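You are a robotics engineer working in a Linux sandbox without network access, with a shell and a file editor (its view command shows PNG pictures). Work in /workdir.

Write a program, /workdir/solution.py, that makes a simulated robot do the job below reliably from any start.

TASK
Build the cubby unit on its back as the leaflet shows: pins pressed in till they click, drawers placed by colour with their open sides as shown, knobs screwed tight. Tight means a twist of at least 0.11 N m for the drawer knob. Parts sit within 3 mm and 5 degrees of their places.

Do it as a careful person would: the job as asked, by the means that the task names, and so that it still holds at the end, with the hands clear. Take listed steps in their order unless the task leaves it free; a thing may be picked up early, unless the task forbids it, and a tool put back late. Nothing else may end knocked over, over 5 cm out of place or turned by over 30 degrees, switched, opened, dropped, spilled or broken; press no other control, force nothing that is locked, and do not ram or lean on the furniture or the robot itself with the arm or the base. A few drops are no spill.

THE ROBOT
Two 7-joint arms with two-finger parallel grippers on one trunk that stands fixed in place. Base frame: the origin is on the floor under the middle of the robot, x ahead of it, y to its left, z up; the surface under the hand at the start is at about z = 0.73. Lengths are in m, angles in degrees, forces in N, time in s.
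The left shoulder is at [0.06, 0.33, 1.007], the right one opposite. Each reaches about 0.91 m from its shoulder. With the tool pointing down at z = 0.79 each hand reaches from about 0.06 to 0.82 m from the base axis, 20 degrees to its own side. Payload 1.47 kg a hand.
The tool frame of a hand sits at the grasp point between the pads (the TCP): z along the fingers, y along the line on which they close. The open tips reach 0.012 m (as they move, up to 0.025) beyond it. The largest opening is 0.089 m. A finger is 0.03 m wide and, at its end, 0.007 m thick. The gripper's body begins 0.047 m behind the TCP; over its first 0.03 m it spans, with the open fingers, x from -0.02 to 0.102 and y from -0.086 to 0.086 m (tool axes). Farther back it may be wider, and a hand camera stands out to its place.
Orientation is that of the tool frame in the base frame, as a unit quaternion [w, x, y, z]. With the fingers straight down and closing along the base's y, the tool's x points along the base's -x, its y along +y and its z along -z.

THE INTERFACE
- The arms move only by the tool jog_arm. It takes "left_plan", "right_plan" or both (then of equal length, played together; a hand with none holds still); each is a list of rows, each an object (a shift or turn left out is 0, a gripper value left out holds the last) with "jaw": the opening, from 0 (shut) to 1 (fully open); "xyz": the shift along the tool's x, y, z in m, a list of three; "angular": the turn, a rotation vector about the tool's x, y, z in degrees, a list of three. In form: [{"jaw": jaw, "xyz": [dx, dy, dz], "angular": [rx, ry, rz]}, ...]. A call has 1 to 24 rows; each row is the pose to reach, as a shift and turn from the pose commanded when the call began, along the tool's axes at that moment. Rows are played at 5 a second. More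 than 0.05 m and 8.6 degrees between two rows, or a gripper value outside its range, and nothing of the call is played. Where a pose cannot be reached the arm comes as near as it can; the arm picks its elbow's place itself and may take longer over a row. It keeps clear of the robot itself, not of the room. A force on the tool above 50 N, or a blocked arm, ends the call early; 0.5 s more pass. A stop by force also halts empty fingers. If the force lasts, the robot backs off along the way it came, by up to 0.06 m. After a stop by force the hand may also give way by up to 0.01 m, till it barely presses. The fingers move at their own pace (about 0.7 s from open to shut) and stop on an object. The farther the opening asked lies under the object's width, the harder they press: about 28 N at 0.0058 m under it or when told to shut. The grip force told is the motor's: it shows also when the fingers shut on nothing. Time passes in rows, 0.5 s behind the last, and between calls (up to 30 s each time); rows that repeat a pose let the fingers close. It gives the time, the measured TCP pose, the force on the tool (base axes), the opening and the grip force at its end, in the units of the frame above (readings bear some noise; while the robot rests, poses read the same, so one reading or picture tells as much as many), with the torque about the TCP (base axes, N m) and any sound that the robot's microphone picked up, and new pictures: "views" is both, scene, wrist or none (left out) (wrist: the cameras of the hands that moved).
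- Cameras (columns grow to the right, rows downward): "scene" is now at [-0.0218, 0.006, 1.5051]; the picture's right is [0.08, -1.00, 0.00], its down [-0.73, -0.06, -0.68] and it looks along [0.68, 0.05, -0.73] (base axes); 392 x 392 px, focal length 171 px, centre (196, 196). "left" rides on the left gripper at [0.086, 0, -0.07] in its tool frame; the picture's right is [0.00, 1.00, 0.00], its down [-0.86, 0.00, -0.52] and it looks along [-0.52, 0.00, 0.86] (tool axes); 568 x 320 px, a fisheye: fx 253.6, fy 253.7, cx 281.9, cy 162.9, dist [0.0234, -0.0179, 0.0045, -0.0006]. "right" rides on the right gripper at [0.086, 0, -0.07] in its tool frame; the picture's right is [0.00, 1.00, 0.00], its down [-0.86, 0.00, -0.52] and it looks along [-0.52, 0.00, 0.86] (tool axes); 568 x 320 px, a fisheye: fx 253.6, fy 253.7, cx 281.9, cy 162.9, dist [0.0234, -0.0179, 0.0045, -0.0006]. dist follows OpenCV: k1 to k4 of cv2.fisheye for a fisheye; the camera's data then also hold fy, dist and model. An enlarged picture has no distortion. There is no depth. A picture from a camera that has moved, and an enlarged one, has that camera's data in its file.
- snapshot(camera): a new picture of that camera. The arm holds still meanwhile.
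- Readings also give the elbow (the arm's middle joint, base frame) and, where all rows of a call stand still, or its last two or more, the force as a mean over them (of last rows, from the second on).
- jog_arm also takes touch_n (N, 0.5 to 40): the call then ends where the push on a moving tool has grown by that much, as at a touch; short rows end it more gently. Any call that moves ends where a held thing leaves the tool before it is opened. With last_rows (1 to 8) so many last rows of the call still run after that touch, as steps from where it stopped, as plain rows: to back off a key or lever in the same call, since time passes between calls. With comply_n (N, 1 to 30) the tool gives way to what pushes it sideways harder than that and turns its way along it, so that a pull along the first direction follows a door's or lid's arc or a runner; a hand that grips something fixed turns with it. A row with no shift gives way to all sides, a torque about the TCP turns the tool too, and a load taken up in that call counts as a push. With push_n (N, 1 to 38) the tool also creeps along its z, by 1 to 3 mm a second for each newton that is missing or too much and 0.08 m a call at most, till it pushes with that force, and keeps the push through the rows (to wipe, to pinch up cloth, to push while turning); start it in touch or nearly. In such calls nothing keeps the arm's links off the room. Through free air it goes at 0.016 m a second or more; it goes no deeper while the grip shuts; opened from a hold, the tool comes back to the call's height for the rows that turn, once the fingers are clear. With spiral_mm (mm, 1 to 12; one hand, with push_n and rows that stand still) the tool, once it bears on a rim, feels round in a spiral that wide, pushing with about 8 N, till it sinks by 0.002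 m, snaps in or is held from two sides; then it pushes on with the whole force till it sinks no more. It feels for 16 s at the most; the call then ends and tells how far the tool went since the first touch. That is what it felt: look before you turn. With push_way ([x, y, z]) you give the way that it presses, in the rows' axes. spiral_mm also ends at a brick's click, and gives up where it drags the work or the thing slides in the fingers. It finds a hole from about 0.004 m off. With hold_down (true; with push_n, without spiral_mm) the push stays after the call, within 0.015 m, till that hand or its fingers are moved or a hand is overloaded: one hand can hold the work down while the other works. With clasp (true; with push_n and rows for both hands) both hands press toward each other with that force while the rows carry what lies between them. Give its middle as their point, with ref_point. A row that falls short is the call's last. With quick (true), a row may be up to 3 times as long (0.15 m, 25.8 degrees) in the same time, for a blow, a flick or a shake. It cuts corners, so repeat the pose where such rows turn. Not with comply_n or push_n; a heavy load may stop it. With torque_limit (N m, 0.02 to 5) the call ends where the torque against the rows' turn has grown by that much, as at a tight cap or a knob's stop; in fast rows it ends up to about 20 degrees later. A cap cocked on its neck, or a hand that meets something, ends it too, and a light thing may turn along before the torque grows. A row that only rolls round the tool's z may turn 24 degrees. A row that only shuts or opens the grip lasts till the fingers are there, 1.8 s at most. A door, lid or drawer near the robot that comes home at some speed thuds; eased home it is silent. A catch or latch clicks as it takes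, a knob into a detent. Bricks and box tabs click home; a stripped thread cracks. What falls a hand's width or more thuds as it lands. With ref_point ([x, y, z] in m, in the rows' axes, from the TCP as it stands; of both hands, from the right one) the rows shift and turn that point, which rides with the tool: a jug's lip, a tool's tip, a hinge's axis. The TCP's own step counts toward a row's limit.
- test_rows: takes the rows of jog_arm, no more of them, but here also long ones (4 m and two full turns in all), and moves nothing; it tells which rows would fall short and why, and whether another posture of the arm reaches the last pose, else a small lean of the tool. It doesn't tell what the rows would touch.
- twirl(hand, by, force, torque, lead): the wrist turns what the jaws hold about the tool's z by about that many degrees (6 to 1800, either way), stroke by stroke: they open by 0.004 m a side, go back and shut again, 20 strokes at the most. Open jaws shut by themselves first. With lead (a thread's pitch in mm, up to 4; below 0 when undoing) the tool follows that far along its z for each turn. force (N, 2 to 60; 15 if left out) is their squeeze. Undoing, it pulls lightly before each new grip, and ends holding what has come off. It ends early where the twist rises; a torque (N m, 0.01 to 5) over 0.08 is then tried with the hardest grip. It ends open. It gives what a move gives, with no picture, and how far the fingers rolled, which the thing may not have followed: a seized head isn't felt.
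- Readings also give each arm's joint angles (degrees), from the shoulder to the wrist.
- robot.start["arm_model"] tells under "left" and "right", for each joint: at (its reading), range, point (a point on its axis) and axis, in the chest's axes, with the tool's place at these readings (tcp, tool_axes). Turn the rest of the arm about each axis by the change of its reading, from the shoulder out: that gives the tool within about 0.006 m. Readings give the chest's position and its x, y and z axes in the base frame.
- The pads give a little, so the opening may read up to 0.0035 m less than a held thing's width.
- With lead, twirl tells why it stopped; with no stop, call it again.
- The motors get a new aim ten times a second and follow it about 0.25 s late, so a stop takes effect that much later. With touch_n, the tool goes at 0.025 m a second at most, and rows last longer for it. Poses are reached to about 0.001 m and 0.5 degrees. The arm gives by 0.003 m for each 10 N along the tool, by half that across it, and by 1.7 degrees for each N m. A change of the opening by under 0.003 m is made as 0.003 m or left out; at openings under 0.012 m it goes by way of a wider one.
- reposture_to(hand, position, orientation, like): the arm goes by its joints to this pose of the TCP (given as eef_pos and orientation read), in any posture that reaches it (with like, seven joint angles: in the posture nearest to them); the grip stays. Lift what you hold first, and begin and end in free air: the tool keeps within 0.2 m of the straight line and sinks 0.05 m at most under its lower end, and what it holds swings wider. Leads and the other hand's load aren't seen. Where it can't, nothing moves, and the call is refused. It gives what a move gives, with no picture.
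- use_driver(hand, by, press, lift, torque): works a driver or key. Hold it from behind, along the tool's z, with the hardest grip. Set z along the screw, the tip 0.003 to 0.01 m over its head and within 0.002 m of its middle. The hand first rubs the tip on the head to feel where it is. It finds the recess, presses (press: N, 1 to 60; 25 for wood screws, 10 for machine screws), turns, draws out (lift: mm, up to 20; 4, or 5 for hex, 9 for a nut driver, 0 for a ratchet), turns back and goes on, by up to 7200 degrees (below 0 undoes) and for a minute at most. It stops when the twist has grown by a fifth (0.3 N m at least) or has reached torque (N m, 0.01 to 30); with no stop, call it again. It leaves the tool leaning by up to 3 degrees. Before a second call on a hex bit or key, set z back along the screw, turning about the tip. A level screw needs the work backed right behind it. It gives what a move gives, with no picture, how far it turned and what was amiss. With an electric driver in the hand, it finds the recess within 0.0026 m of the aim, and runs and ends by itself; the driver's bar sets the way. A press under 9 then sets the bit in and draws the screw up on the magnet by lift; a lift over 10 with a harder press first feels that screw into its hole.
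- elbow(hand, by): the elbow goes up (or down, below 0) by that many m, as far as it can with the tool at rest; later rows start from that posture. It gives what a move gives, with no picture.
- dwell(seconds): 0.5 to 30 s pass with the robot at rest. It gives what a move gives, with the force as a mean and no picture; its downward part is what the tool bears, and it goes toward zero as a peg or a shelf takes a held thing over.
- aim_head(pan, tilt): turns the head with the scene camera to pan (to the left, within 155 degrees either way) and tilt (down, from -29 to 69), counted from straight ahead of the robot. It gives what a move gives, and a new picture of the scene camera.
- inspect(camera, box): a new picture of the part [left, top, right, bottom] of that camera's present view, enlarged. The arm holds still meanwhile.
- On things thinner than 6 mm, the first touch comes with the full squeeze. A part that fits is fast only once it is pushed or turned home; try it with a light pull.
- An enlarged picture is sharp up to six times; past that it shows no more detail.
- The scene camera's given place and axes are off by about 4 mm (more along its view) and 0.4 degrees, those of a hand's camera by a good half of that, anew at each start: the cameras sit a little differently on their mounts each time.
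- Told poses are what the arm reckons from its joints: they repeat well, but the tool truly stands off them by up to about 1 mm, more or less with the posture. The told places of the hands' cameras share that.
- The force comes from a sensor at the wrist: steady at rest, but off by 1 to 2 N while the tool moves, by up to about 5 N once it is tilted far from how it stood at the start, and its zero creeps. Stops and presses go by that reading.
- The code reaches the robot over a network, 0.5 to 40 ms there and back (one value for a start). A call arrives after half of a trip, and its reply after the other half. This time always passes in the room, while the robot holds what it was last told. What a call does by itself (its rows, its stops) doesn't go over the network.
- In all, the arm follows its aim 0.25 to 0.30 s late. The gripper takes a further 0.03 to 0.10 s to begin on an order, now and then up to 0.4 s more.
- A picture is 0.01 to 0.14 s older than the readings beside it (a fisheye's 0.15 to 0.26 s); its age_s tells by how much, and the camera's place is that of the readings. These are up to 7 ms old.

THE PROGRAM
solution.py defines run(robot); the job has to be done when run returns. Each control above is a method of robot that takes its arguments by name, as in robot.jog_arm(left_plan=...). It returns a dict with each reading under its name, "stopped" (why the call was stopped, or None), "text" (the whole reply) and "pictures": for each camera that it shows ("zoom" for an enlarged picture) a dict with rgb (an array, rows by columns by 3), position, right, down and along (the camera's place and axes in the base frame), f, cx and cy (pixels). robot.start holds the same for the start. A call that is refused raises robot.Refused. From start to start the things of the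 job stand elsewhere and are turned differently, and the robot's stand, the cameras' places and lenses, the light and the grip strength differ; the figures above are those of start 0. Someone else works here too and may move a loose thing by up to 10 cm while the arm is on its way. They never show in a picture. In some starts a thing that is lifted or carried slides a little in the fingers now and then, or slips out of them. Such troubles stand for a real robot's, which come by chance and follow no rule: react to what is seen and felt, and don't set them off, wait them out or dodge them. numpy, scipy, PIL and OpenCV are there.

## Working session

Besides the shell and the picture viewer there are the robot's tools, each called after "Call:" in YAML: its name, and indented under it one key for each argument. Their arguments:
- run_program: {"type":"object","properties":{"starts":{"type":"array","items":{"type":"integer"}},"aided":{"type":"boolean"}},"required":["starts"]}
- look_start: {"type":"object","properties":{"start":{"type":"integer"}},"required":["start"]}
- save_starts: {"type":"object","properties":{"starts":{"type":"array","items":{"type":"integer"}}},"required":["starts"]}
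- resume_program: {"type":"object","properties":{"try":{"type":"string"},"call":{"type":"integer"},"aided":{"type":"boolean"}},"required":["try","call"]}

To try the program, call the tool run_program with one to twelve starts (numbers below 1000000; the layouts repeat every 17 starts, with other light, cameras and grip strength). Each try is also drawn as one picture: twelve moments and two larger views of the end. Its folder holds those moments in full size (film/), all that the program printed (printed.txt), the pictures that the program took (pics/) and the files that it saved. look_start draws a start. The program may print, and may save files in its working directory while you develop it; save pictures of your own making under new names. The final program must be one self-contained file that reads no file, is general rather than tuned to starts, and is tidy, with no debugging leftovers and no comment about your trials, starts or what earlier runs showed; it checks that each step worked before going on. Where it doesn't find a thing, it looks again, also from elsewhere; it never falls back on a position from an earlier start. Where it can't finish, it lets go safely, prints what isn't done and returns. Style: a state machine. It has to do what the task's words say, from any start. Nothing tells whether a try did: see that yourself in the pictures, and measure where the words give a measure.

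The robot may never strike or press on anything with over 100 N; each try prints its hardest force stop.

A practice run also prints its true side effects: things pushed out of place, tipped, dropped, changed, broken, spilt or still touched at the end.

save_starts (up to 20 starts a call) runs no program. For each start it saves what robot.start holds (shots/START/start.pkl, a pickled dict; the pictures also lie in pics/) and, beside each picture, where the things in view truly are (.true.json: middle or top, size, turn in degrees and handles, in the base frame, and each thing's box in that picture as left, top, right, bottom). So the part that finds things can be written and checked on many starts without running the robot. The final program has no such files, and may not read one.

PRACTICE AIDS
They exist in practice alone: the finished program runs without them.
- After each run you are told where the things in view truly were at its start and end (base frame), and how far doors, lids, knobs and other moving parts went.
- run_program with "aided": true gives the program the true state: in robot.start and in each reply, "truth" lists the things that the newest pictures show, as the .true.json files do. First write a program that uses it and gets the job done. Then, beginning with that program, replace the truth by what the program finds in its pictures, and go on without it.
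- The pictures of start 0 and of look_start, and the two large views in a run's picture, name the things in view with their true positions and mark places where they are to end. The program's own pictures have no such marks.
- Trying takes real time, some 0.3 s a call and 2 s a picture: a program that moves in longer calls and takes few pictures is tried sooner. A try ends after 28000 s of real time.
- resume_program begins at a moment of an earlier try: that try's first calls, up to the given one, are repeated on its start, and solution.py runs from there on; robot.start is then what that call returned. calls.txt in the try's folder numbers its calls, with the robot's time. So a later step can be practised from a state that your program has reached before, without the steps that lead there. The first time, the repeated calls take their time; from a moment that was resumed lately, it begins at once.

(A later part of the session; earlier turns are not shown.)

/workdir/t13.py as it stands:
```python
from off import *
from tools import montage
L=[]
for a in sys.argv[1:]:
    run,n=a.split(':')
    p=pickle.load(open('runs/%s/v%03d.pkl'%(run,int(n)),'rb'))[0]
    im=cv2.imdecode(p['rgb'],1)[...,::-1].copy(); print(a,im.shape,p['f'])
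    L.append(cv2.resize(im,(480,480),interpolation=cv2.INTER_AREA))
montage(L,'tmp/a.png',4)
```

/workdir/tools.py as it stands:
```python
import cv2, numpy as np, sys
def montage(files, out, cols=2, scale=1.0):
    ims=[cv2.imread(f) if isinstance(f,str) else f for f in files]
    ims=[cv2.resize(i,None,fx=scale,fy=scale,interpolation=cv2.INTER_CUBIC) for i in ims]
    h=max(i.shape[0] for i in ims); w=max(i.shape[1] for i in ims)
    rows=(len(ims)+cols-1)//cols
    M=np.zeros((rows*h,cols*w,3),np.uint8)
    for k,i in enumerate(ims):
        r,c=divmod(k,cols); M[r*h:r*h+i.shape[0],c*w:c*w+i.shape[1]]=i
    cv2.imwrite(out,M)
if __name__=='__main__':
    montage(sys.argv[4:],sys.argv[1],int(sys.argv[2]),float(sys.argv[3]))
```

```bash
cd /workdir; grep -l spiral_mm runs/*/log.txt | head -20 | tr '\n' ' '; grep -h spiral_mm runs/01[0-9]*/log.txt | cut -c1-230 | sed 's/  */ /g' | head -20
```

```text
runs/014_start1/log.txt runs/014_start2/log.txt runs/014_start4/log.txt runs/014_start8/log.txt runs/014_start9/log.txt runs/015_start1/log.txt runs/015_start10/log.txt runs/015_start4/log.txt runs/015_start5/log.txt runs/015_start7/log.txt runs/015_start9/log.txt  272.7 #201 jog_arm {'push_n': 10, 'spiral_mm': 4} [] tcp [ 57.9 96.9 122.9] w15.6
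 291.3 #203 jog_arm {'push_n': 10, 'spiral_mm': 4} stopped in row 4 (right hand): it sank and bears again, or is held from two sides; the commanded pose is now the measured one [] tcp [ 63.9 98.2 107.2] w15.6
 157.5 #101 jog_arm {'push_n': 10, 'spiral_mm': 4} stopped in row 4 (left hand): it sank and bears again, or is held from two sides; the commanded pose is now the measured one [] tcp [ -6.8 -101.8 64.8] w12.0
 244.9 #166 jog_arm {'push_n': 10, 'spiral_mm': 4} stopped in row 4 (left hand): it sank and bears again, or is held from two sides; the commanded pose is now the measured one [] tcp [ -1.8 -100. 65.9] w12.0
 294.5 #209 jog_arm {'push_n': 10, 'spiral_mm': 4} stopped in row 4 (left hand): it sank and bears again, or is held from two sides; the commanded pose is now the measured one [] tcp [63.8 -0.7 64.4] w12.0
 700.4 #508 jog_arm {'push_n': 10, 'spiral_mm': 4} [] tcp [-64.6 -2.3 100. ] w12.0
 718.6 #510 jog_arm {'push_n': 10, 'spiral_mm': 4} [] tcp [-67.6 -4.3 96.5] w12.0
 736.8 #512 jog_arm {'push_n': 10, 'spiral_mm': 4} [] tcp [-68.9 -4. 95.2] w12.0
 763.1 #521 jog_arm {'push_n': 10, 'spiral_mm': 4} [] tcp [-64.7 -3.7 94.4] w12.0
 781.4 #523 jog_arm {'push_n': 10, 'spiral_mm': 4} [] tcp [-72.5 -11. 86.2] w12.0
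 235.5 #178 jog_arm {'push_n': 10, 'spiral_mm': 4} stopped in row 4 (left hand): it sank and bears again, or is held from two sides; the commanded pose is now the measured one [] tcp [-62.9 0.2 65. ] w12.1
 595.7 #424 jog_arm {'push_n': 10, 'spiral_mm': 4} [] tcp [ -1.1 -102.8 79.7] w11.9
 614.2 #426 jog_arm {'push_n': 10, 'spiral_mm': 4} [] tcp [ -1.6 -103.2 79. ] w11.9
 632.5 #428 jog_arm {'push_n': 10, 'spiral_mm': 4} [] tcp [ -2.4 -104.8 78.2] w11.9
 657.4 #437 jog_arm {'push_n': 10, 'spiral_mm': 4} [] tcp [ -8.8 -98.1 77.4] w11.9
 675.1 #439 jog_arm {'push_n': 10, 'spiral_mm': 4} [] tcp [ -8.5 -98.3 76.9] w11.9
 692.8 #441 jog_arm {'push_n': 10, 'spiral_mm': 4} [] tcp [ -9.6 -98.4 76.2] w11.9
 717.5 #450 jog_arm {'push_n': 10, 'spiral_mm': 4} [] tcp [-11.2 -99.3 75.5] w11.9
 735.8 #452 jog_arm {'push_n': 10, 'spiral_mm': 4} [] tcp [-13.5 -99.1 75.1] w11.9
 753.5 #454 jog_arm {'push_n': 10, 'spiral_mm': 4} [] tcp [-13.5 -99.2 74.7] w11.9
```

```bash
cd /workdir && awk '$1>960 && $1<1012' runs/033_start74/log.txt | grep -v test_rows | sed -e 's/  */ /g' | cut -c1-150 | head -20; python3 t13.py 033_start74:183 033_start74:184 033_start74:186 033_start74:187
```

```text
 961.9 update [172, 173, 174, 175] [ 1.1 -98.9 20. ] y0 t0.0 cpu 3 missing {}
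 961.9 + side panel 0.41 [ 2.7 -106.4 78. ] y-0 t11.6 ERR[0.6 0.2 0.9] ty-91.0 tt11
 961.9 STEP 0 side panel right [ 2.7 -106.4 78. ] y-0 t11.6 lean 12 roll -11 g [ 0. 0. -15.1] w12 FIT 0.1 cpu 0.1
 961.9 PICK #719
 967.2 confirm side panel [176] True 0.56>0.56 d [-0. -0.2 -0. ] rot 0.0 [ 2.7 -106.6 77.9] y-0 t11.6 ERR[ 0.6 -0. 0.9] ty-91.0 tt11
 974.4 leg FIT [ -0. -100. 70.] y0 t0.0 0.1
 974.4 FIT #728
 978.9 align [-0.2 0.4] -0.02 aside [-1.6 0.6 -0.5] eye [ -4. 213. 223.]
 978.9 confirm side panel [177, 178] True 0.45>0.46 d [ 0.3 0.3 -0.1] rot 0.3 [ 0.3 -99.5 107.6] y0 t0.4 ERR[0.4 0.9 0.7] ty-90.0 tt1
 985.2 align [-0.1 -0.1] 0.07 aside [-0.1 0.3 0.1] eye [ -5. 211. 225.]
 985.2 confirm side panel [179, 180] True 0.54>0.54 d [-0. -0. 0.4] rot 0.1 [ -0. -100. 70.4] y0 t0.1 ERR[0.4 0.3 0.3] ty-90.0 tt0
 985.2 STEP 2 shelf board left [ 88.1 303. 58. ] y-90 t0.0 lean 0 roll 104 g [ 0. 0. -15.1] w12 FIT 0.4 cpu 0.2
 985.2 PICK #740
 990.7 confirm shelf board [181] True 0.75>0.76 d [-0.1 0.5 0. ] rot 0.0 [ 88. 303.5 58. ] y-90 t0.0 ERR[-0.3 1.2 -0. ] ty-90.0 tt0
 997.9 leg FIT [64. 0. 70.] y90 t0.0 0.4
 997.9 FIT #751
1007.9 align [-0. 0.7] -0.04 aside [0.1 1. 0.1] eye [-156. -221. 287.]
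1007.9 confirm shelf board [182, 183] True 0.45>0.56 d [-0.3 3.3 0.1] rot 0.2 [ 63.5 2.7 170. ] y90 t0.2 ERR[-0.7 1.2 0. ] ty90.0 tt0
1011.5 #760 jog_arm {'touch_n': 12} stopped in row 7 (left hand): touch [] tcp [ 65.6 -2.4 124.6] w11.9
033_start74:183 (568, 568, 3) 473.6
033_start74:184 (568, 568, 3) 378.8
033_start74:186 (568, 568, 3) 378.9
033_start74:187 (568, 568, 3) 483.2
```

View /workdir/tmp/a.png

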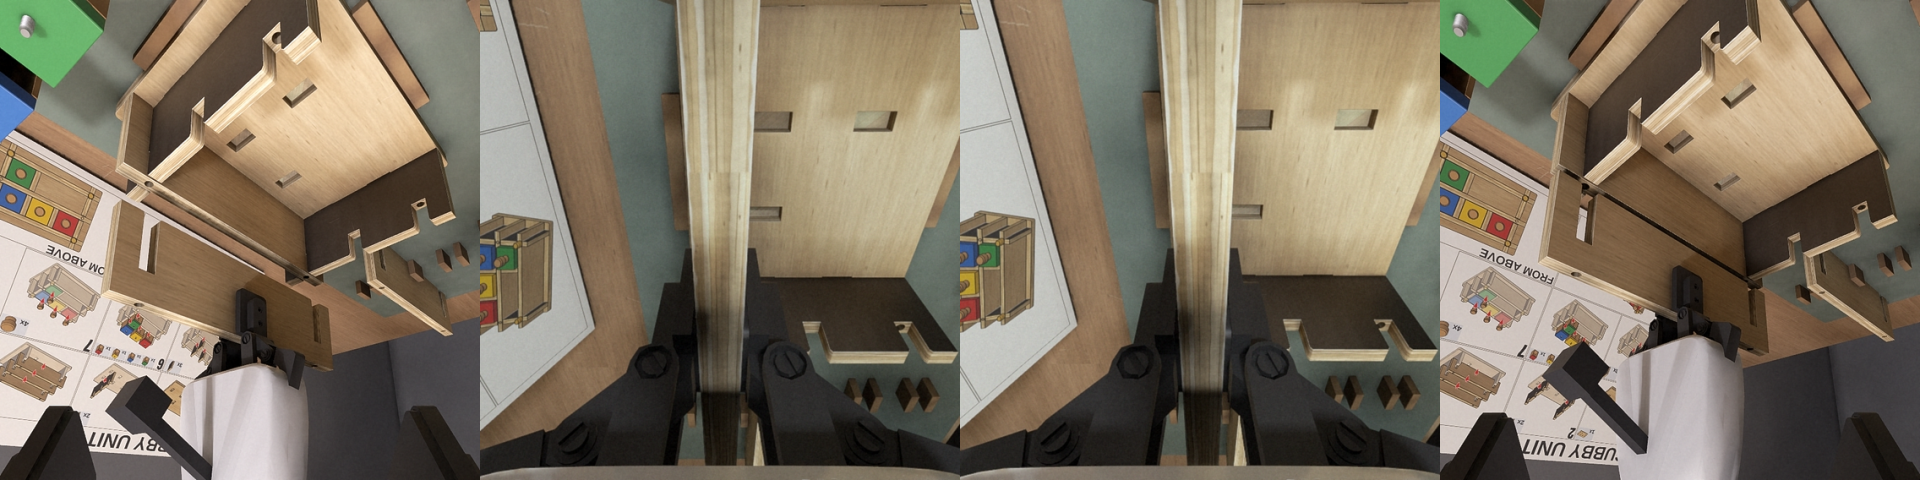

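```bash
cd /workdir && wc -l parts/*.py && cat build.sh && cat parts/00_head.py parts/10_shapes.py
```

```text
   189 parts/00_head.py
   195 parts/10_shapes.py
   220 parts/20_rig.py
   440 parts/30_vision.py
    34 parts/35_eyes.py
   238 parts/40_world.py
   126 parts/45_plan.py
   597 parts/50_job.py
  2039 total
#!/bin/sh
# build.sh final | build.sh STOP_AT
cd /workdir; cat parts/*.py > solution.py
if [ "$1" != final ]; then cat dbg.py >> solution.py; echo "STOP_AT = ${1:-100}" >> solution.py; fi
python3 -c "import solution"
"""Builds the cubby unit on its back panel as the leaflet shows.

Poses are 4 x 4 matrices in the base frame, lengths are in m, angles in degrees.
The unit's frame lies in the middle of the back panel's upper face.
"""
import itertools
import re
from collections import Counter, namedtuple
from contextlib import suppress
from enum import Enum, auto
from functools import cache, cached_property

import cv2
import numpy as np
from numpy.linalg import inv, norm
from scipy import ndimage
from scipy.spatial.transform import Rotation

X, Y, Z = np.eye(3)


class Trouble(Exception):
    """A step did not go as it should."""


class OutOfReach(Trouble):
    """An arm cannot go the way that was planned for it."""


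# ---------------------------------------------------------------- geometry

def shift(*offset):
    pose = np.eye(4)
    pose[:3, 3] = np.ravel(offset)
    return pose


def turn(axis, degrees=1.0):
    pose = np.eye(4)
    pose[:3, :3] = Rotation.from_rotvec(np.radians(degrees) * np.asarray(axis, float)).as_matrix()
    return pose


def raised(pose, height):
    return shift(0, 0, height) @ pose


def apply(pose, points):
    return np.asarray(points) @ pose[:3, :3].T + pose[:3, 3]


def unit(vector):
    return vector / np.maximum(norm(vector, axis=-1, keepdims=True), 1e-9)


def rotvec(pose):
    return Rotation.from_matrix(pose[:3, :3]).as_rotvec(degrees=True)


def bearing(vector):
    return np.degrees(np.arctan2(vector[..., 1], vector[..., 0]))


def angle_between(a, b):
    return np.degrees(np.arctan2(norm(np.cross(a, b), axis=-1), (a * b).sum(-1)))


def wrapped(degrees):
    return (degrees + 180) % 360 - 180


def frame(origin, y_axis, z_axis):
    """The pose with this z axis whose y axis is as near to the given one as can be."""
    z_axis = unit(np.asarray(z_axis, float))
    x_axis = unit(np.cross(y_axis, z_axis))
    pose = shift(origin)
    pose[:3, :3] = np.column_stack([x_axis, np.cross(z_axis, x_axis), z_axis])
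    return pose


def apart(a, b, lever=0.05):
    """How far poses differ, with a turn counted as the way that it makes at the end of the lever."""
    return norm((a - b)[..., :3, :], axis=-2) @ [lever / 2, lever / 2, lever / 2, 1]


def moved(pose, step, axes):
    """The pose after a step of shift and turn that is told in the given axes."""
    return axes @ shift(step[:3]) @ turn(step[3:]) @ inv(axes) @ pose


class Table:
    """Arrays with one row for each item."""

    def __init__(self, *columns):
        self.columns = columns

    def __len__(self):
        return len(self.columns[0])

    def __add__(self, other):
        return type(self)(*map(np.concatenate, zip(self.columns, other.columns)))

    def __radd__(self, _):
        return self

    def __getitem__(self, which):
        return type(self)(*(column[which] for column in self.columns))


class Solids(Table):
    """A set of boxes and of cylinders round their own z axis."""

    def __init__(self, *columns):
        super().__init__(*columns)
        self.centre, self.axes, self.half, self.is_round = columns

    @classmethod
    def of(cls, *spans, is_round=False):
        """Each span is (x from, x to, y from, y to, z from, z to)."""
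        spans = np.array(spans, float).reshape(-1, 3, 2)
        count = len(spans)
        return cls(spans.mean(2), np.tile(np.eye(3), (count, 1, 1)),
                   abs(spans[..., 1] - spans[..., 0]) / 2, np.full(count, is_round))

    @classmethod
    def rod(cls, radius, low, high):
        return cls.of((-radius, radius, -radius, radius, low, high), is_round=True)

    def at(self, poses):
        """These solids at a pose, or at each of several poses."""
        poses = np.reshape(poses, (-1, 1, 4, 4))
        centres = (poses[..., :3, :3] @ self.centre[..., None])[..., 0] + poses[..., :3, 3]
        return Solids(centres.reshape(-1, 3), (poses[..., :3, :3] @ self.axes).reshape(-1, 3, 3),
                      np.tile(self.half, (len(poses), 1)), np.tile(self.is_round, len(poses)))

    def extent(self, directions):
        """How far each solid reaches from its centre along its (solids, ..., 3) directions."""
        local = abs(directions.reshape(len(self), -1, 3) @ self.axes) * self.half[:, None]
        across = np.where(self.is_round[:, None], np.hypot(local[..., 0], local[..., 1]),
                          local[..., 0] + local[..., 1])
        return (across + local[..., 2]).reshape(directions.shape[:-1])

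    def bounds(self):
        extent = self.extent(np.tile(np.eye(3), (len(self), 1, 1)))
        return self.centre - extent, self.centre + extent

    def bottom(self):
        return self.bounds()[0][:, 2].min()

    def gaps(self, poses, other, sweeps=np.zeros(3), horizon=0.012):
        """At each pose, the least gap to the other solids on the way of its sweep; the horizon at most."""
        gaps = np.full(len(poses), horizon)
        sweeps = np.broadcast_to(sweeps, (len(poses), 3))
        other_low, other_high = other.bounds()
        for first in range(0, len(poses), 200):
            own = self.at(poses[first:first + 200])
            sweep = np.repeat(sweeps[first:first + 200], len(self), 0)
            low, high = own.bounds()
            low, high = low + np.minimum(sweep, 0) - horizon, high + np.maximum(sweep, 0) + horizon
            near = np.nonzero(((low.min(0) < other_high) & (high.max(0) > other_low)).all(1))[0]
            i, j = np.nonzero(((low[:, None] < other_high[near]) & (high[:, None] > other_low[near])).all(2))
            if len(i):
                np.minimum.at(gaps, first + i // len(self), own[i].separations(other[near[j]], sweep[i]))
        return gaps

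    def gap(self, other):
        return self.gaps(np.eye(4)[None], other)[0]

    def separations(self, other, sweeps):
        """The widest gap along any parting axis between each swept solid and its counterpart."""
        between = other.centre - self.centre - sweeps / 2
        own, theirs = self.axes.transpose(0, 2, 1), other.axes.transpose(0, 2, 1)
        axes = unit(np.concatenate([own, theirs, np.cross(own[:, :, None], theirs[:, None]).reshape(-1, 9, 3),
                                    np.cross(own, sweeps[:, None]), (between * [1, 1, 0])[:, None]], 1))
        gaps = (abs(axes @ between[..., None]) - abs(axes @ sweeps[..., None]) / 2)[..., 0]
        return np.where(norm(axes, axis=2) > 0.5, gaps - self.extent(axes) - other.extent(axes), -1).max(1)

    def hide(self, eye, points, grown=-0.0004):
        """Which points lie behind or in these solids, seen from the eye."""
        sight = unit(points.mean(0) - eye)
        spread = norm(np.cross(points - eye, sight), axis=1).max()
        near = self[norm(np.cross(self.centre - eye, sight), axis=1) < spread + norm(self.half, axis=1)]
        half = near.half * np.where(near.is_round[:, None], [0.7, 0.7, 1], 1) + grown
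        start = np.einsum('ni,nij->nj', eye - near.centre, near.axes)[:, None]
        way = (points - eye) @ near.axes
        way = np.where(abs(way) < 1e-9, 1e-9, way)
        first, second = (-half[:, None] - start) / way, (half[:, None] - start) / way
        enter, leave = np.minimum(first, second).max(2), np.maximum(first, second).min(2)
        return ((enter < leave) & (enter < 1) & (leave > 0)).any(0)


# ---------------------------------------------------------------- the kit

BOARD, HEIGHT, SLOT, TENON = 0.012, 0.07, 0.0128, 0.008
KNOB_WIDTH, KNOB_LENGTH = 0.024, 0.022
TABLE_HEIGHT = 0.73
MAT_LEVEL, TABLE_LEVEL = -0.012, -0.024
COLOURS = ('wood', 'beech', 'black', 'mat', 'white', 'brass', 'red', 'yellow', 'green', 'blue')
# The finger tips reach past a grip's point by its bite. A makeshift grip serves only to put a part elsewhere.
Grip = namedtuple('Grip', 'point axis width cost bite', defaults=[0.0045])
MAKESHIFT = 12


class Marks(Table):
    """What a camera sees of a thing: points on its edges, and coloured points on its faces.

    A mark has a point, the edge's direction and the normals of the two faces that meet there,
    the radius by which the edge is eased, and a tag: EDGE, OUTLINE or the index of a colour.
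    """

    EDGE, OUTLINE = -1, -2

    def __init__(self, *columns):
        super().__init__(*columns)
        self.point, self.way, self.first, self.second, self.radius, self.tag = columns

    @classmethod
    def along(cls, start, end, first, second, radius, tag, step):
        count = max(1, round(norm(end - start) / step))
        points = start + (np.arange(count)[:, None] + 0.5) / count * (end - start)
        return cls(points, *(np.repeat([value], count, 0)
                             for value in (unit(end - start), first, second, radius, tag)))

    @classmethod
    def paint(cls, start, end, normal, colour, step):
        return cls.along(np.array(start), np.array(end), normal, normal, 0.0, COLOURS.index(colour), step)

    @classmethod
    def prism(cls, outline, low, high, wall, cap, radius=0.0, step=0.004):
        """An anticlockwise outline, drawn out along z."""
        corners = np.array([(x, y, 0) for x, y in outline])
        ends = np.roll(corners, -1, 0)
        normals = np.cross(unit(ends - corners), Z)
        marks = []
        for start, end, normal, before in zip(corners, ends, normals, np.roll(normals, 1, 0)):
            marks.append(cls.along(start + low * Z, start + high * Z, before, normal, radius, cls.EDGE, step))
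            for level, side, share in ((low, -Z, 0.3), (high, Z, 0.7)):
                marks.append(cls.along(start + level * Z, end + level * Z, normal, side, radius, cls.EDGE, step))
                band, inset = (low + share * (high - low)) * Z, level * Z - 0.004 * normal
                marks.append(cls.paint(start + band, end + band, normal, wall, 4 * step))
                marks.append(cls.paint(start + inset, end + inset, side, cap, 3 * step))
        return sum(marks)

    @classmethod
    def hole(cls, radius):
        """The rim of a hole that goes down from the origin."""
        rim = cls.along(radius * X - 1e-5 * Y, radius * X + 1e-5 * Y, Z, Z, 0.0, cls.EDGE, 1)
        return sum(rim.at(turn(Z, degrees)) for degrees in range(0, 360, 15))

    @classmethod
    def lathe(cls, profile, colour):
        """A profile of radii and heights, from the top down, turned round z."""
        points = np.array([(radius, 0, z) for radius, z in profile])
        normals = np.cross(unit(np.diff(points, axis=0)), Y)
        marks = []
        for k, (start, end, normal) in enumerate(zip(points, points[1:], normals)):
            if k and np.cross(normals[k - 1], normal) @ Y > 0:
                tag = cls.EDGE if max(abs(normals[k - 1:k + 1, 2])) > 0.99 else cls.OUTLINE
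                marks.append(cls.along(start - 1e-5 * Y, start + 1e-5 * Y, normals[k - 1], normal, 0.0, tag, 1))
            if abs(start[2] - end[2]) > 0.004:
                marks.append(cls.along(start, end, *(apply(turn(Z, side), normal) for side in (-7.5, 7.5)),
                                       0.0, cls.OUTLINE, 0.002))
            if norm(end - start) > 0.005:
                marks.append(cls.paint(start, end, normal, colour, 0.015))
        return sum(sum(marks).at(turn(Z, degrees)) for degrees in range(0, 360, 15))

    def at(self, pose):
        turned = (column @ pose[:3, :3].T for column in (self.way, self.first, self.second))
        return Marks(apply(pose, self.point), *turned, self.radius, self.tag)

    def some(self, count):
        return self[np.random.default_rng(0).permutation(len(self))[:count]]


def rectangle(half_x, half_y):
    return [(-half_x, -half_y), (half_x, -half_y), (half_x, half_y), (-half_x, half_y)]


class Shape:
    """A kind of thing. Its frame lies in the middle of its body's top.

    Its pegs go into other things, and its seats are the points of its top that take other things.
    Its flips are the motions that turn it upside down and yet leave its outline much the same;
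    its clues are the marks that tell the two ways apart.
    """

    def __init__(self, name, size, body, marks, pegs=None, grips=(), turns=(0,), seats=((0, 0, 0),), flips=()):
        self.name, self.size, self.grips, self.seats, self.flips = name, np.array(size), grips, seats, flips
        self.body, self.solids = body, body + pegs if pegs else body
        self.symmetry = [turn(Z, degrees) for degrees in turns]
        self.is_round = len(turns) > 2
        self.middle = -Z * size[2] / 2
        self.marks = marks
        self.sample, self.sketch = (marks[marks.tag < 0].some(count * (8 if self.is_round else 3))
                                    + marks[marks.tag >= 0].some(count) for count in (48, 16))
        for flip in flips:
            edges = marks.point[marks.tag < 0]
            alike = norm(apply(flip, marks.point)[:, None] - edges, axis=2).min(1) < 0.003
            self.clues = marks[(marks.tag >= 0) | ~alike | self.is_round]


def board(name, length, face, notches=(), slots=(), tenons=()):
    """A board on edge, with notches from above, slots from below and tenons."""
    def steps(level, places, width, rise):
        return [(x + side * width / 2, level + up * rise)
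                for x in places for side, up in ((-1, 0), (-1, 1), (1, 1), (1, 0))]

    end, half = length / 2, BOARD / 2
    lower = steps(-HEIGHT, slots, SLOT, 0.046) + steps(-HEIGHT, tenons, 0.024, -TENON)
    outline = [(-end, -HEIGHT), *lower, (end, -HEIGHT), (end, 0), *steps(0, notches, SLOT, -0.024)[::-1], (-end, 0)]
    cuts = [-end, *(x + side * SLOT / 2 for x in notches + slots for side in (-1, 1)), end]
    body = Solids.of((-end, end, -half, half, -0.024 if slots else -HEIGHT, -0.024 if notches else 0),
                     *((a, b, -half, half, -HEIGHT, 0) for a, b in zip(cuts[::2], cuts[1::2]) if len(cuts) > 2))
    pegs = Solids.of(*((x - 0.012, x + 0.012, -half, half, -HEIGHT - TENON, -HEIGHT) for x in tenons))
    marks = Marks.prism(outline, -half, half, 'wood', face, 0.002).at(turn(X, 90))
    seats = [(x, 0, 0) for x in slots]
    marks = sum([marks, *(Marks.hole(0.0033).at(shift(seat)) for seat in seats)])
    places = (0, -0.035, 0.035, -0.064, 0.064) if length > 0.1 else (0,)
    grips = [Grip((x, 0, z), Y, BOARD, abs(x) * 30 + cost) for x in places
             for z, cost in ((-0.036, 0), (-0.02, 1.5), (-0.007, 4), (-0.0005, 7))]
    if length > 0.1:
        across, along, width, points = Z, X, HEIGHT, [(x, 0, -HEIGHT / 2) for x in (0, -0.064, 0.064)]
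    else:
        across, along, width, points = X, Z, length, [(0, 0, z) for z in (-0.012, -0.035, -0.058)]
    kinds = (0, 1, 10, 0.0045), (0, 5, 60, -0.0005), (-22, MAKESHIFT, 10, 0.012), (22, MAKESHIFT, 10, 0.012)
    grips += [Grip(point, apply(turn(along, skew), across), width, cost + abs(point[0]) * off_centre, bite)
              for point in points for skew, cost, off_centre, bite in kinds]
    return Shape(name, (length, BOARD, HEIGHT), body, marks, pegs, grips, (0, 180), seats,
                 [shift(0, 0, -HEIGHT) @ turn(X, 180)])


def drawer(colour):
    """A drawer on its back end: the front with its stud is on top, the open side faces -y."""
    x, y = 0.0265, 0.025
    body = Marks.prism(rectangle(x, y), -0.08, -0.008, 'beech', 'beech')
    front = Marks.prism(rectangle(x - 0.008, y - 0.008), -0.008, 0, colour, colour)
    marks = (body[(body.tag < 0) | (body.first @ Y > -0.5)] + front[front.tag >= 0]
             + Marks.prism(rectangle(x, y), -0.008, 0, colour, colour))
    grips = [Grip((0, 0, -0.0095), X, 2 * x, 0)]
    grips += [Grip((0, side * 0.017, z), X, 2 * x, 1) for side in (-1, 1) for z in (-0.008, -0.072)]
    grips += [Grip((side * 0.018, 0, z), Y, 2 * y, 2) for side in (-1, 1) for z in (-0.006, -0.074)]
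    return Shape(f'{colour} drawer', (2 * x, 2 * y, 0.08), Solids.of((-x, x, -y, y, -0.08, 0)), marks,
                 Solids.rod(0.003, 0, 0.009), grips)


def turned_part(name, colour, body, pegs, profile):
    """A round part that is held by its head; the profile is in mm."""
    profile = np.array([(0, 0), *profile, (0, profile[-1][1])]) / 1000
    width = 2 * profile[:, 0].max()
    grips = [Grip((0, 0, -0.012), Y, width, 0), Grip((0, 0, -0.006), Y, width, 0.7)]
    return Shape(name, (width, width, 0.012), body, Marks.lathe(profile, colour), pegs, grips, range(0, 360, 30),
                 flips=[] if pegs else [shift(0, 0, profile[-1, 1]) @ turn(X, 180)])


def back_panel():
    x, y = 0.088, 0.125
    solids = Solids.of((-x, x, -y, y, -BOARD, 0))
    marks = Marks.prism(rectangle(x, y), -BOARD, 0, 'wood', 'wood')
    marks = marks[(marks.second @ Z > 0.5) & (np.minimum(*(abs(marks.point[:, :2]) - (x, y)).T) < -0.008)]
    mortise = Marks.prism(rectangle(0.0124, SLOT / 2), -BOARD, 0, 'wood', 'wood')
    mortise = mortise[(mortise.second @ Z > 0.5) & (mortise.tag < 0)]
    for place in (*itertools.product((-0.032, 0.032), (-0.1, -0.1 / 3, 0.1)), (0.032, 0.1 / 3)):
        marks += mortise.at(shift(*place, 0))
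    around = Marks.prism(rectangle(x + 0.022, y + 0.022), -0.02, -BOARD, 'mat', 'mat', step=0.012)
    return Shape('back panel', (2 * x, 2 * y, BOARD), solids, marks + around[(around.first @ Z > 0.5)])


def block(name, size, colour, step=0.004):
    x, y, z = size
    return Shape(name, size, Solids.of((-x / 2, x / 2, -y / 2, y / 2, -z, 0)),
                 Marks.prism(rectangle(x / 2, y / 2), -z, 0, colour, colour, step=step), turns=(0, 180))


PANEL = back_panel()
SIDE = board('side panel', 0.176, 'black', notches=(-0.064, 0, 0.064), tenons=(-0.032, 0.032))
SHELF = board('shelf board', 0.25, 'wood', slots=(-0.1, 0.1))
DIVIDER = board('divider', 0.051, 'black', tenons=(0,))
PIN = turned_part('locking pin', 'brass', Solids.rod(0.008, -0.012, 0), Solids.rod(0.003, -0.048, -0.012),
                  [(6.5, 0), (8, -1.5), (8, -10.5), (6.5, -12), (3, -12), (3, -45), (2, -48)])
KNOB = turned_part('knob', 'beech', Solids.rod(0.012, -0.012, 0) + Solids.rod(0.009, -KNOB_LENGTH, -0.012), None,
                   [(9.9, 0), (12, -3), (12, -9), (9, -14), (9, -22)])
DRAWERS = {colour: drawer(colour) for colour in ('red', 'yellow', 'green', 'blue')}
PIN_BLOCK = block('block', (0.17, 0.026, 0.026), 'beech')
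LEAFLET = block('leaflet', (0.297, 0.42, 0.002), 'white', 0.01)
```

```bash
cd /workdir && cat parts/50_job.py | head -420
```

```text
# ---------------------------------------------------------------- the job

class State(Enum):
    FIND_KIT = auto()
    READ_LEAFLET = auto()
    CALIBRATE = auto()
    SURVEY = auto()
    CHOOSE = auto()
    PICK = auto()
    ROUTE = auto()
    SET_DOWN = auto()
    HAND_OVER = auto()
    FIT = auto()
    FASTEN = auto()
    CHECK = auto()
    RECOVER = auto()
    REVIEW = auto()
    FINISH = auto()
    DONE = auto()


AREAS = [(-0.13, -0.29), (0.09, -0.29), (-0.03, 0.29), (-0.1, 0), (-0.14, -0.4), (-0.16, -0.2), (0.13, -0.44),
         (0.13, 0), (0.13, 0.3), (-0.17, 0.3), (0, 0.5), (0, -0.58)]
AREA_REACH = 0.16
PATIENCE = 16
KNOB_PITCH, KNOB_TORQUE = 1.0, 0.16
PRESS_FORCES = (28, 36, 36)
HOVER = 0.03
IN_HAND = np.array([0.005, 0.002, 0.005, 0.5, 6, 0.5])
PECKS = 0.0012 * np.array([(0, 0, 0), (0, 0, 0), (1, 0, 0), (-1, 0, 0), (0, 1, 0), (0, -1, 0),
                           (1.3, 1.3, 0), (-1.3, -1.3, 0), (1.3, -1.3, 0), (-1.3, 1.3, 0)])
Hold = namedtuple('Hold', 'arm part grasp')


class Job:
    """The state machine. Each state is the method of the same name, and gives the next state."""

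    def __init__(self, robot):
        self.rig = Rig(robot)
        self.eyes = Eyes(self.rig)
        self.world = self.step = self.hold = self.routes = self.leg = self.hint = self.watcher = self.trouble = None
        self.arm = self.rig.arms[0]
        self.holding = False
        self.troubles = Counter()
        self.vain_surveys = 0

    def run(self):
        state = State.FIND_KIT
        while state is not State.DONE:
            try:
                state = getattr(self, state.name.lower())()
            except Trouble as trouble:
                print(f'{state.name}: {trouble}')
                self.trouble = trouble
                self.troubles[self.step] += 1
                state = State.RECOVER if self.troubles[self.step] < PATIENCE else State.FINISH

    # ------------------------------------------------------------ getting about

    def park(self, arm):
        home = shift(0.3, 0.5 * arm.outward, 1.08) @ turn(Z, 180 + 35 * arm.outward) @ FINGERS_DOWN
        if apart(arm.aim, home) > 0.01:
            self.go(arm, home, FULL_OPENING)

    def travel(self, arm, goal, opening=None, onward=()):
        """Takes one hand to the goal, with the other out of its way."""
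        self.watcher = None
        self.park(self.rig.other(arm))
        self.arm = arm
        self.go(arm, goal, opening, onward)

    def go(self, arm, goal, opening=None, onward=()):
        """Takes a hand and its load up, over everything and down to the goal, from where it is to go onward."""
        laden = self.holding and self.hold.arm is arm
        body = HAND + fingers(min(arm.opening, opening or 1), max(arm.opening, opening or 0))
        if laden:
            body += self.hold.part.solids.at(inv(self.hold.part.pose @ self.hold.grasp))

        def way(height):
            return [raised(pose, max(0, height - pose[2, 3])) for pose in (arm.aim, goal)]

        height = min(arm.aim[2, 3], goal[2, 3])
        while self.world and height < 1.15:
            first, last = way(height)
            across = np.array([first, *arm.path([first, last])[len(arm.path([first])):]])
            if body.gaps(across, self.world.obstacles(laden and self.hold.part), horizon=0.02).min() > 0.016:
                break
            height += 0.015
        if arm.wound_up and not laden or arm.shortfall([*way(height), goal, *onward]) is not None:
            arm.play(arm.path(way(height + 0.06)[:1]))
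            for pose in way(height + 0.06):
                with suppress(Trouble):
                    arm.reposture(pose)
                missed = arm.shortfall([*way(height), goal, *onward])
                if missed is None:
                    break
            else:
                arm.mishaps.append(min([goal, *onward], key=lambda pose: apart(pose, missed, lever=0.15)))
                raise OutOfReach(f'the {arm.side} arm cannot get there')
        first, last = way(height)
        if apart(first, arm.aim) > 0.001 and opening is not None:
            arm.move(first)
        corners = [pose for pose, end in ((first, arm.aim), (last, goal)) if apart(pose, end) > 0.001]
        arm.move(*corners, goal, opening=opening, settle=1)

    def descend(self, arm, tool, free):
        """Goes along the fingers to a pose, by feel over the last stretch."""
        arm.move(tool @ shift(0, 0, -free))
        if arm.feel(tool, 10)['stopped'] and norm(arm.pose[:3, 3] - tool[:3, 3]) > 0.003:
            arm.mishaps.append(tool)
            raise Trouble('the fingers met something on their way')

    def withdraw(self, arm, opening=None):
        """Lets go, and backs away along the fingers."""
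        self.holding = False
        if opening:
            arm.jaws(opening)
        arm.move(arm.aim @ shift(0, 0, -STANDOFF), settle=1)

    # ------------------------------------------------------------ looking

    def viewpoints(self, arm, point, azimuths, slants, distances, *more_solids):
        """The poses from which a hand may look at a point, and what each costs."""
        choices = np.array(list(itertools.product(azimuths, slants, distances)))
        poses = np.array([viewpoint(point, *choice) for choice in choices])
        solids = sum([self.world.obstacles(), *more_solids])
        gaps = (HAND + fingers(FULL_OPENING)).gaps(poses, solids, horizon=0.04)
        return poses, (arm.effort(poses) + crowding(gaps - 0.028) + abs(choices[:, 1] - slants[0]) / 12
                       + 10 * abs(choices[:, 2] - distances[0]))

    def views_of(self, arm, point, radius, rolls):
        """Pictures of a point from several sides with one hand; sides that it does not get to are left out."""
        views = []
        for roll in rolls:
            poses, costs = self.viewpoints(arm, point, [bearing(point - arm.shoulder) + roll],
                                           range(30, -41, -10), (0.32, 0.27))
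            if np.isfinite(costs.min()):
                with suppress(OutOfReach):
                    self.travel(arm, poses[costs.argmin()], FULL_OPENING)
                    views.append(self.eyes.picture(arm, point, radius))
        return views

    def watch(self):
        """Brings the free hand to where it sees the held part from aside, face on and from the robot's side."""
        arm, part, grasp = self.hold
        watcher, pose = self.rig.other(arm), arm.pose @ inv(grasp)
        middle, points = apply(pose, part.shape.middle), apply(pose, part.shape.sketch.point)
        for _ in range(2):
            poses, costs = self.viewpoints(watcher, middle - 0.03 * Z, range(0, 360, 15), (60, 50, 40),
                                           (0.3, 0.36, 0.42), arm.solids)
            eyes = (poses @ [*CAMERA, 1])[:, :3]
            sights = unit((middle - eyes) * [1, 1, 0])
            costs += (6 * (1 - abs(sights @ arm.pose[:3, 1])) + [6 * arm.solids.hide(eye, points).mean() for eye in eyes]
                      + (part.shape in DRAWERS.values()) * 12 * np.maximum(0, 0.6 - sights[:, 0]))
            costs[watcher.outward * (eyes - middle)[:, 1] < 0.15] = np.inf
            if np.isfinite(costs.min()):
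                with suppress(OutOfReach):
                    self.go(watcher, poses[costs.argmin()], FULL_OPENING)
                    self.watcher = watcher
                    return

    def look_round(self, centre, least):
        """Brings the knowledge of one area up to date from the nearer hand and from the head."""
        arm = min(self.rig.arms, key=lambda arm: norm(arm.shoulder - centre))
        rolls = np.array([-110, 0, 110]) * arm.outward + (0, 25, -25)[self.vain_surveys % 3]
        views = self.views_of(arm, centre, 0.21, rolls)
        self.park(arm)
        views.append(self.eyes.picture(None, centre, 0.21))
        if len(views) > 1:
            self.world.update(views, centre, AREA_REACH, least)

    def close_look(self, part, *arms):
        """Pictures of a part from where these hands are, or from the head for None."""
        radius = 0.6 * norm(np.subtract(*part.solids[:1].bounds())) + 0.03
        return [self.eyes.picture(arm, part.middle, radius) for arm in arms]

    def look_at_place(self, part):
        """Pictures of a part over the unit from the hand and from aside, in line with the unit as the hand sees it."""
        point = (part.middle + self.step.target[:3, 3]) / 2
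        radius = max(0.6 * norm(part.shape.size) + 0.03, 0.09)
        views = [self.eyes.picture(arm, point, radius) for arm in (self.arm, self.watcher)]
        self.world.align(views)
        return views

    def check_hold(self):
        """Makes sure that the part is still held."""
        arm, part, grasp = self.hold
        if not self.grips():
            raise Trouble(f'the {part.shape.name} is no longer held')
        part.pose, part.slack = arm.pose @ inv(grasp), IN_HAND

    def measure_hold(self, views):
        """Finds how the part sits in the fingers, and tells whether it has slid in them."""
        arm, part, _ = self.hold
        found = [locate(part.shape, raised(part.pose, -slide), views, self.world.solids(part), IN_HAND, arm.pose)
                 for slide in (0, 0.008, 0.016)]
        pose = max(found, key=lambda guess: guess[1] - min(6 * apart(guess[0], part.pose), 0.1))[0]
        has_slid = apart(pose, part.pose) > 0.004
        if has_slid:
            part.pose = pose
        self.world.confirm(part, views, axes=arm.pose, least=0)
        self.hold = Hold(arm, part, inv(part.pose) @ arm.pose)
        return has_slid

    def nearest_grasp(self):
        return apart(self.hold.grasp, grasps_of(self.hold.part.shape).tool).argmin()

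    @property
    def width(self):
        return grasps_of(self.hold.part.shape).width[self.nearest_grasp()]

    def grips(self):
        return abs(self.hold.arm.opening - self.width) < 0.0045

    # ------------------------------------------------------------ states

    def find_kit(self):
        """Finds the back panel from the head."""
        for arm in self.rig.arms:
            self.park(arm)
        if self.troubles[None]:
            self.eyes.turn_head((0, 25, -25)[self.troubles[None] % 3])
        level = TABLE_HEIGHT - TABLE_LEVEL
        view = self.eyes.picture(None, np.array([0.55, 0, level]), 0.36)
        view.camera.estimate(view)
        spots = np.array([shift(x, y, level) for x in np.arange(0.3, 0.8, 0.012) for y in np.arange(-0.3, 0.3, 0.012)])
        poses = np.concatenate([spots @ turn(Z, degrees) for degrees in range(-40, 41, 8)])
        origin = climb(PANEL, poses, [view], 2 * sliding(PANEL))[0]
        self.world = World(origin)
        if match(PANEL, origin, [view], FURNITURE.at(origin)) < 0.45 - 0.03 * self.troubles[None]:
            raise Trouble('the back panel is not in sight')
        view.camera.balance([view], origin)
        return State.READ_LEAFLET

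    def read_leaflet(self):
        """Finds the leaflet on its stand, and reads the drawers' colours from its view from above."""
        world = self.world
        views = [self.eyes.picture(None, apply(world.origin, (0.26, 0.02, 0.1)), 0.36)]
        sloped = turn(Y, -60) @ shift(LEAFLET.size[0] / 2, 0, 0)
        poses = np.array([world.origin @ shift(x, y, TABLE_LEVEL + 0.003) @ turn(Z, degrees) @ sloped
                          for x in np.arange(0.14, 0.27, 0.012) for y in np.arange(-0.15, 0.2, 0.012)
                          for degrees in range(-24, 25, 3)])
        slack, solids = 2.5 * sliding(LEAFLET), FURNITURE.at(world.origin)
        pose = refine(LEAFLET, climb(LEAFLET, poses, views, slack)[0], views, solids, slack,
                      reaches=(0.008, 0.005, 0.003, 0.002))
        squares = np.array([[(-0.103 + 0.39 * x + dx, -0.101 + 0.39 * y + dy, 0) for dx in (-0.007, 0.007)
                             for dy in (-0.007, 0.007)] for x, y in CELLS])
        shown = {colour: views[0].colour_at(views[0].project(apply(pose, squares)), COLOURS.index(colour))[0].mean(1)
                 for colour in DRAWERS}
        colours = [max(DRAWERS, key=lambda colour: shown[colour][k]) for k in range(len(CELLS))]
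        if len(set(colours)) < len(CELLS):
            raise Trouble('the leaflet cannot be read')
        world.props = [Solids.of((-0.1485, 0.1485, -0.212, 0.212, -0.15, 0.001)).at(pose)]
        world.colours = colours
        return State.CALIBRATE

    def calibrate(self):
        """Fits the back panel and the three cameras to each other."""
        world, origin = self.world, self.world.origin
        overview, views = self.eyes.picture(None, origin[:3, 3], 0.17), []
        for arm in self.rig.arms:
            views += self.views_of(arm, origin[:3, 3], 0.19, arm.outward * np.array([-115, -10, 90]))
            for roll in arm.outward * np.array([120, 0, -120]):
                with suppress(OutOfReach):
                    self.travel(arm, shift(origin[:3, 3] + 0.06 * Z) @ turn(Z, arm.outreach(origin) + roll + 180)
                                @ FINGERS_DOWN)
                    views.append(self.eyes.picture(arm, origin[:3, 3], 0.1))
            self.eyes.cameras[arm.side].balance(views, origin)
        nearer = locate(PANEL, origin, views, FURNITURE.at(origin), 3 * sliding(PANEL))[0]
        overview.camera.mount = inv(overview.told) @ nearer @ inv(origin) @ overview.pose
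        views.append(overview)
        world.origin = refine(PANEL, nearer, views, FURNITURE.at(nearer), sliding(PANEL) * [7, 7, 1, 1, 1, 3],
                              cameras=list(self.eyes.cameras.values()),
                              reaches=(0.008, 0.005, 0.003, 0.002, 0.001, 0.001))
        for camera in self.eyes.cameras.values():
            camera.balance(views, world.origin)
            own = [view for view in views if view.camera is camera]
            if match(PANEL, world.origin, own, FURNITURE.at(world.origin)) < 0.35:
                raise Trouble('a camera does not show the back panel where the others do')
        world.steps = leaflet_steps(world.origin, world.colours)
        return State.SURVEY

    def survey(self):
        """Looks for what is missing: at first for everything, later for the part that is needed."""
        world, first = self.world, not self.world.parts
        areas = [apply(world.origin, (x, y, 0.02)) for x, y in AREAS]
        if self.hint is not None:
            areas = [np.array([*self.hint[:2], areas[0][2]]), *sorted(areas, key=lambda area: norm(area - self.hint))]
        for centre in areas:
            self.look_round(centre, least=max(0.35 - 0.03 * self.vain_surveys, 0.28))
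            if not world.missing() or self.step and self.step.shape not in world.missing():
                self.vain_surveys = 0
                break
        else:
            self.vain_surveys += 1
        if first:
            world.add_racks()
        self.hint = None
        return State.CHOOSE

    def choose(self):
        """Takes up the first step that is not done, and plans a part's way for it."""
        self.step = step = next((step for step in self.world.steps if not step.done), None)
        if step is None:
            return State.REVIEW
        step.goes += 1
        if step.goes > 2 * PATIENCE:
            return State.FINISH
        if step.part and not self.world.strays():
            return State.FASTEN
        wanted = self.world.strays() or [part for part in self.world.loose() if part.shape is step.shape]
        self.hold = self.plan_hold(wanted) or self.plan_hold(self.world.neighbours(wanted))
        if self.hold is None:
            for part in wanted:
                self.hint = part.middle
                self.world.forget(part)
            raise Trouble(f'there is no {step.shape.name} that a hand can take')
        return State.PICK

    def plan_hold(self, parts):
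        """The hold on one of these parts that begins the cheapest way, if there is any way."""
        arms, options = self.rig.arms, []
        entries = {part: strains(arms, part.shape, [part.pose], self.world.solids(part))[:, 0]
                   + grasps_of(part.shape).cost for part in parts}
        for part in sorted(entries, key=lambda part: entries[part].min()):
            if entries[part].min() < np.inf and (not options or min(options)[0] > DIRECT_ENOUGH + 2):
                routes = Routes(arms, self.world, self.step, part)
                options.append((*routes.best(entries[part]), len(options), routes))
        if not options or min(options)[0] == np.inf:
            return None
        _, a, n, _, self.routes = min(options)
        return Hold(arms[a], self.routes.part, self.routes.grasps.tool[n])

    def pick(self):
        """Looks at the part from just over it, takes it and lifts it."""
        (arm, part, grasp), width = self.hold, self.width
        tool = part.pose @ grasp
        release = self.routes.legs[self.rig.arms.index(arm)][self.nearest_grasp()].goal @ grasp
        self.travel(arm, tool @ shift(0, 0, -STANDOFF), width + SPREAD,
                    onward=[tool, raised(tool, 0.15), raised(release, 0.1), release])
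        planned = part.pose
        if not self.world.confirm(part, self.close_look(part, arm)):
            raise Trouble(f'the {part.shape.name} is not where it was')
        if part.shape.is_round:
            part.pose = frame(part.pose[:3, 3], planned[:3, 1], part.pose[:3, 2])
        if apart(part.pose, planned) > 0.01:
            if self.step.goes > 4:
                arm.mishaps.append(tool)
            return State.CHOOSE
        tool = part.pose @ grasp
        arm.move(tool @ shift(0, 0, -STANDOFF + 0.02))
        self.descend(arm, tool, free=0.04)
        arm.jaws(0)
        self.holding = self.grips()
        if not self.holding:
            arm.mishaps.append(tool)
            raise Trouble(f'the fingers missed the {part.shape.name}')
        if arm.feel(raised(arm.aim, 0.012), 8)['stopped']:
            self.holding = False
            raise Trouble(f'the {part.shape.name} did not come free')
        arm.move(raised(arm.aim, 0.075), settle=1)
        return State.ROUTE

    def route(self):
        """Finds the held part's next leg."""
        self.check_hold()
        a, n = self.rig.arms.index(self.hold.arm), self.nearest_grasp()
        if self.routes is None or self.routes.legs[a][n].cost > 3 * DIRECT_ENOUGH:
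            self.routes = Routes(self.rig.arms, self.world, self.step, self.hold.part)
            entry = np.full_like(self.routes.costs(), np.inf)
            entry[a, n] = 0
            self.routes.best(entry)
        self.leg, self.routes = self.routes.legs[a][n], None
        if self.leg.kind is None:
            raise Trouble(f'there is no way on for the {self.hold.part.shape.name}')
        return self.leg.kind

    def carry(self, height):
        """Brings the held part to a height over the goal of its leg."""
        tool = self.leg.goal @ self.hold.grasp
        self.travel(self.hold.arm, raised(tool, height), onward=[tool])
        self.check_hold()

    def line_up(self, goal):
        """Sets the held part squarely at a pose nearby, and tells how far aside or askew it was."""
        arm, part, grasp = self.hold
        if part.shape.is_round:
            goal = frame(goal[:3, 3], part.pose[:3, 1], goal[:3, 2])
        error = apart(raised(part.pose, goal[2, 3] - part.pose[2, 3]), goal)
        if error > 0.04:
            raise Trouble(f'the {part.shape.name} is held otherwise than planned')
        arm.move(goal @ grasp, settle=1)
        self.check_hold()
        return error

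    def set_down(self):
        """Sets the part on the mat, for a better grasp."""
        arm, part, _ = self.hold
        self.carry(HOVER)
        self.measure_hold(self.close_look(part, arm, None))
        self.line_up(raised(self.leg.goal, 0.012))
        arm.feel(raised(arm.aim, -0.018), 4, step=0.003)
        part.pose = arm.pose @ inv(self.hold.grasp)
        self.withdraw(arm, self.width + SPREAD)
        level = levelled(part.shape, part.pose, self.world.levels(part.middle))
        if level is None:
            self.world.forget(part)
            self.hint = part.middle
            return State.SURVEY
        part.pose, part.slack = level, sliding(part.shape)
        part.orient([], None, may_flip=False)
        return State.CHOOSE

    def hand_over(self):
        """Passes the part to the other hand in the air."""
        giver, part, _ = self.hold
        taker, grasps, width = self.rig.other(giver), grasps_of(part.shape), self.width
        self.carry(0)
```

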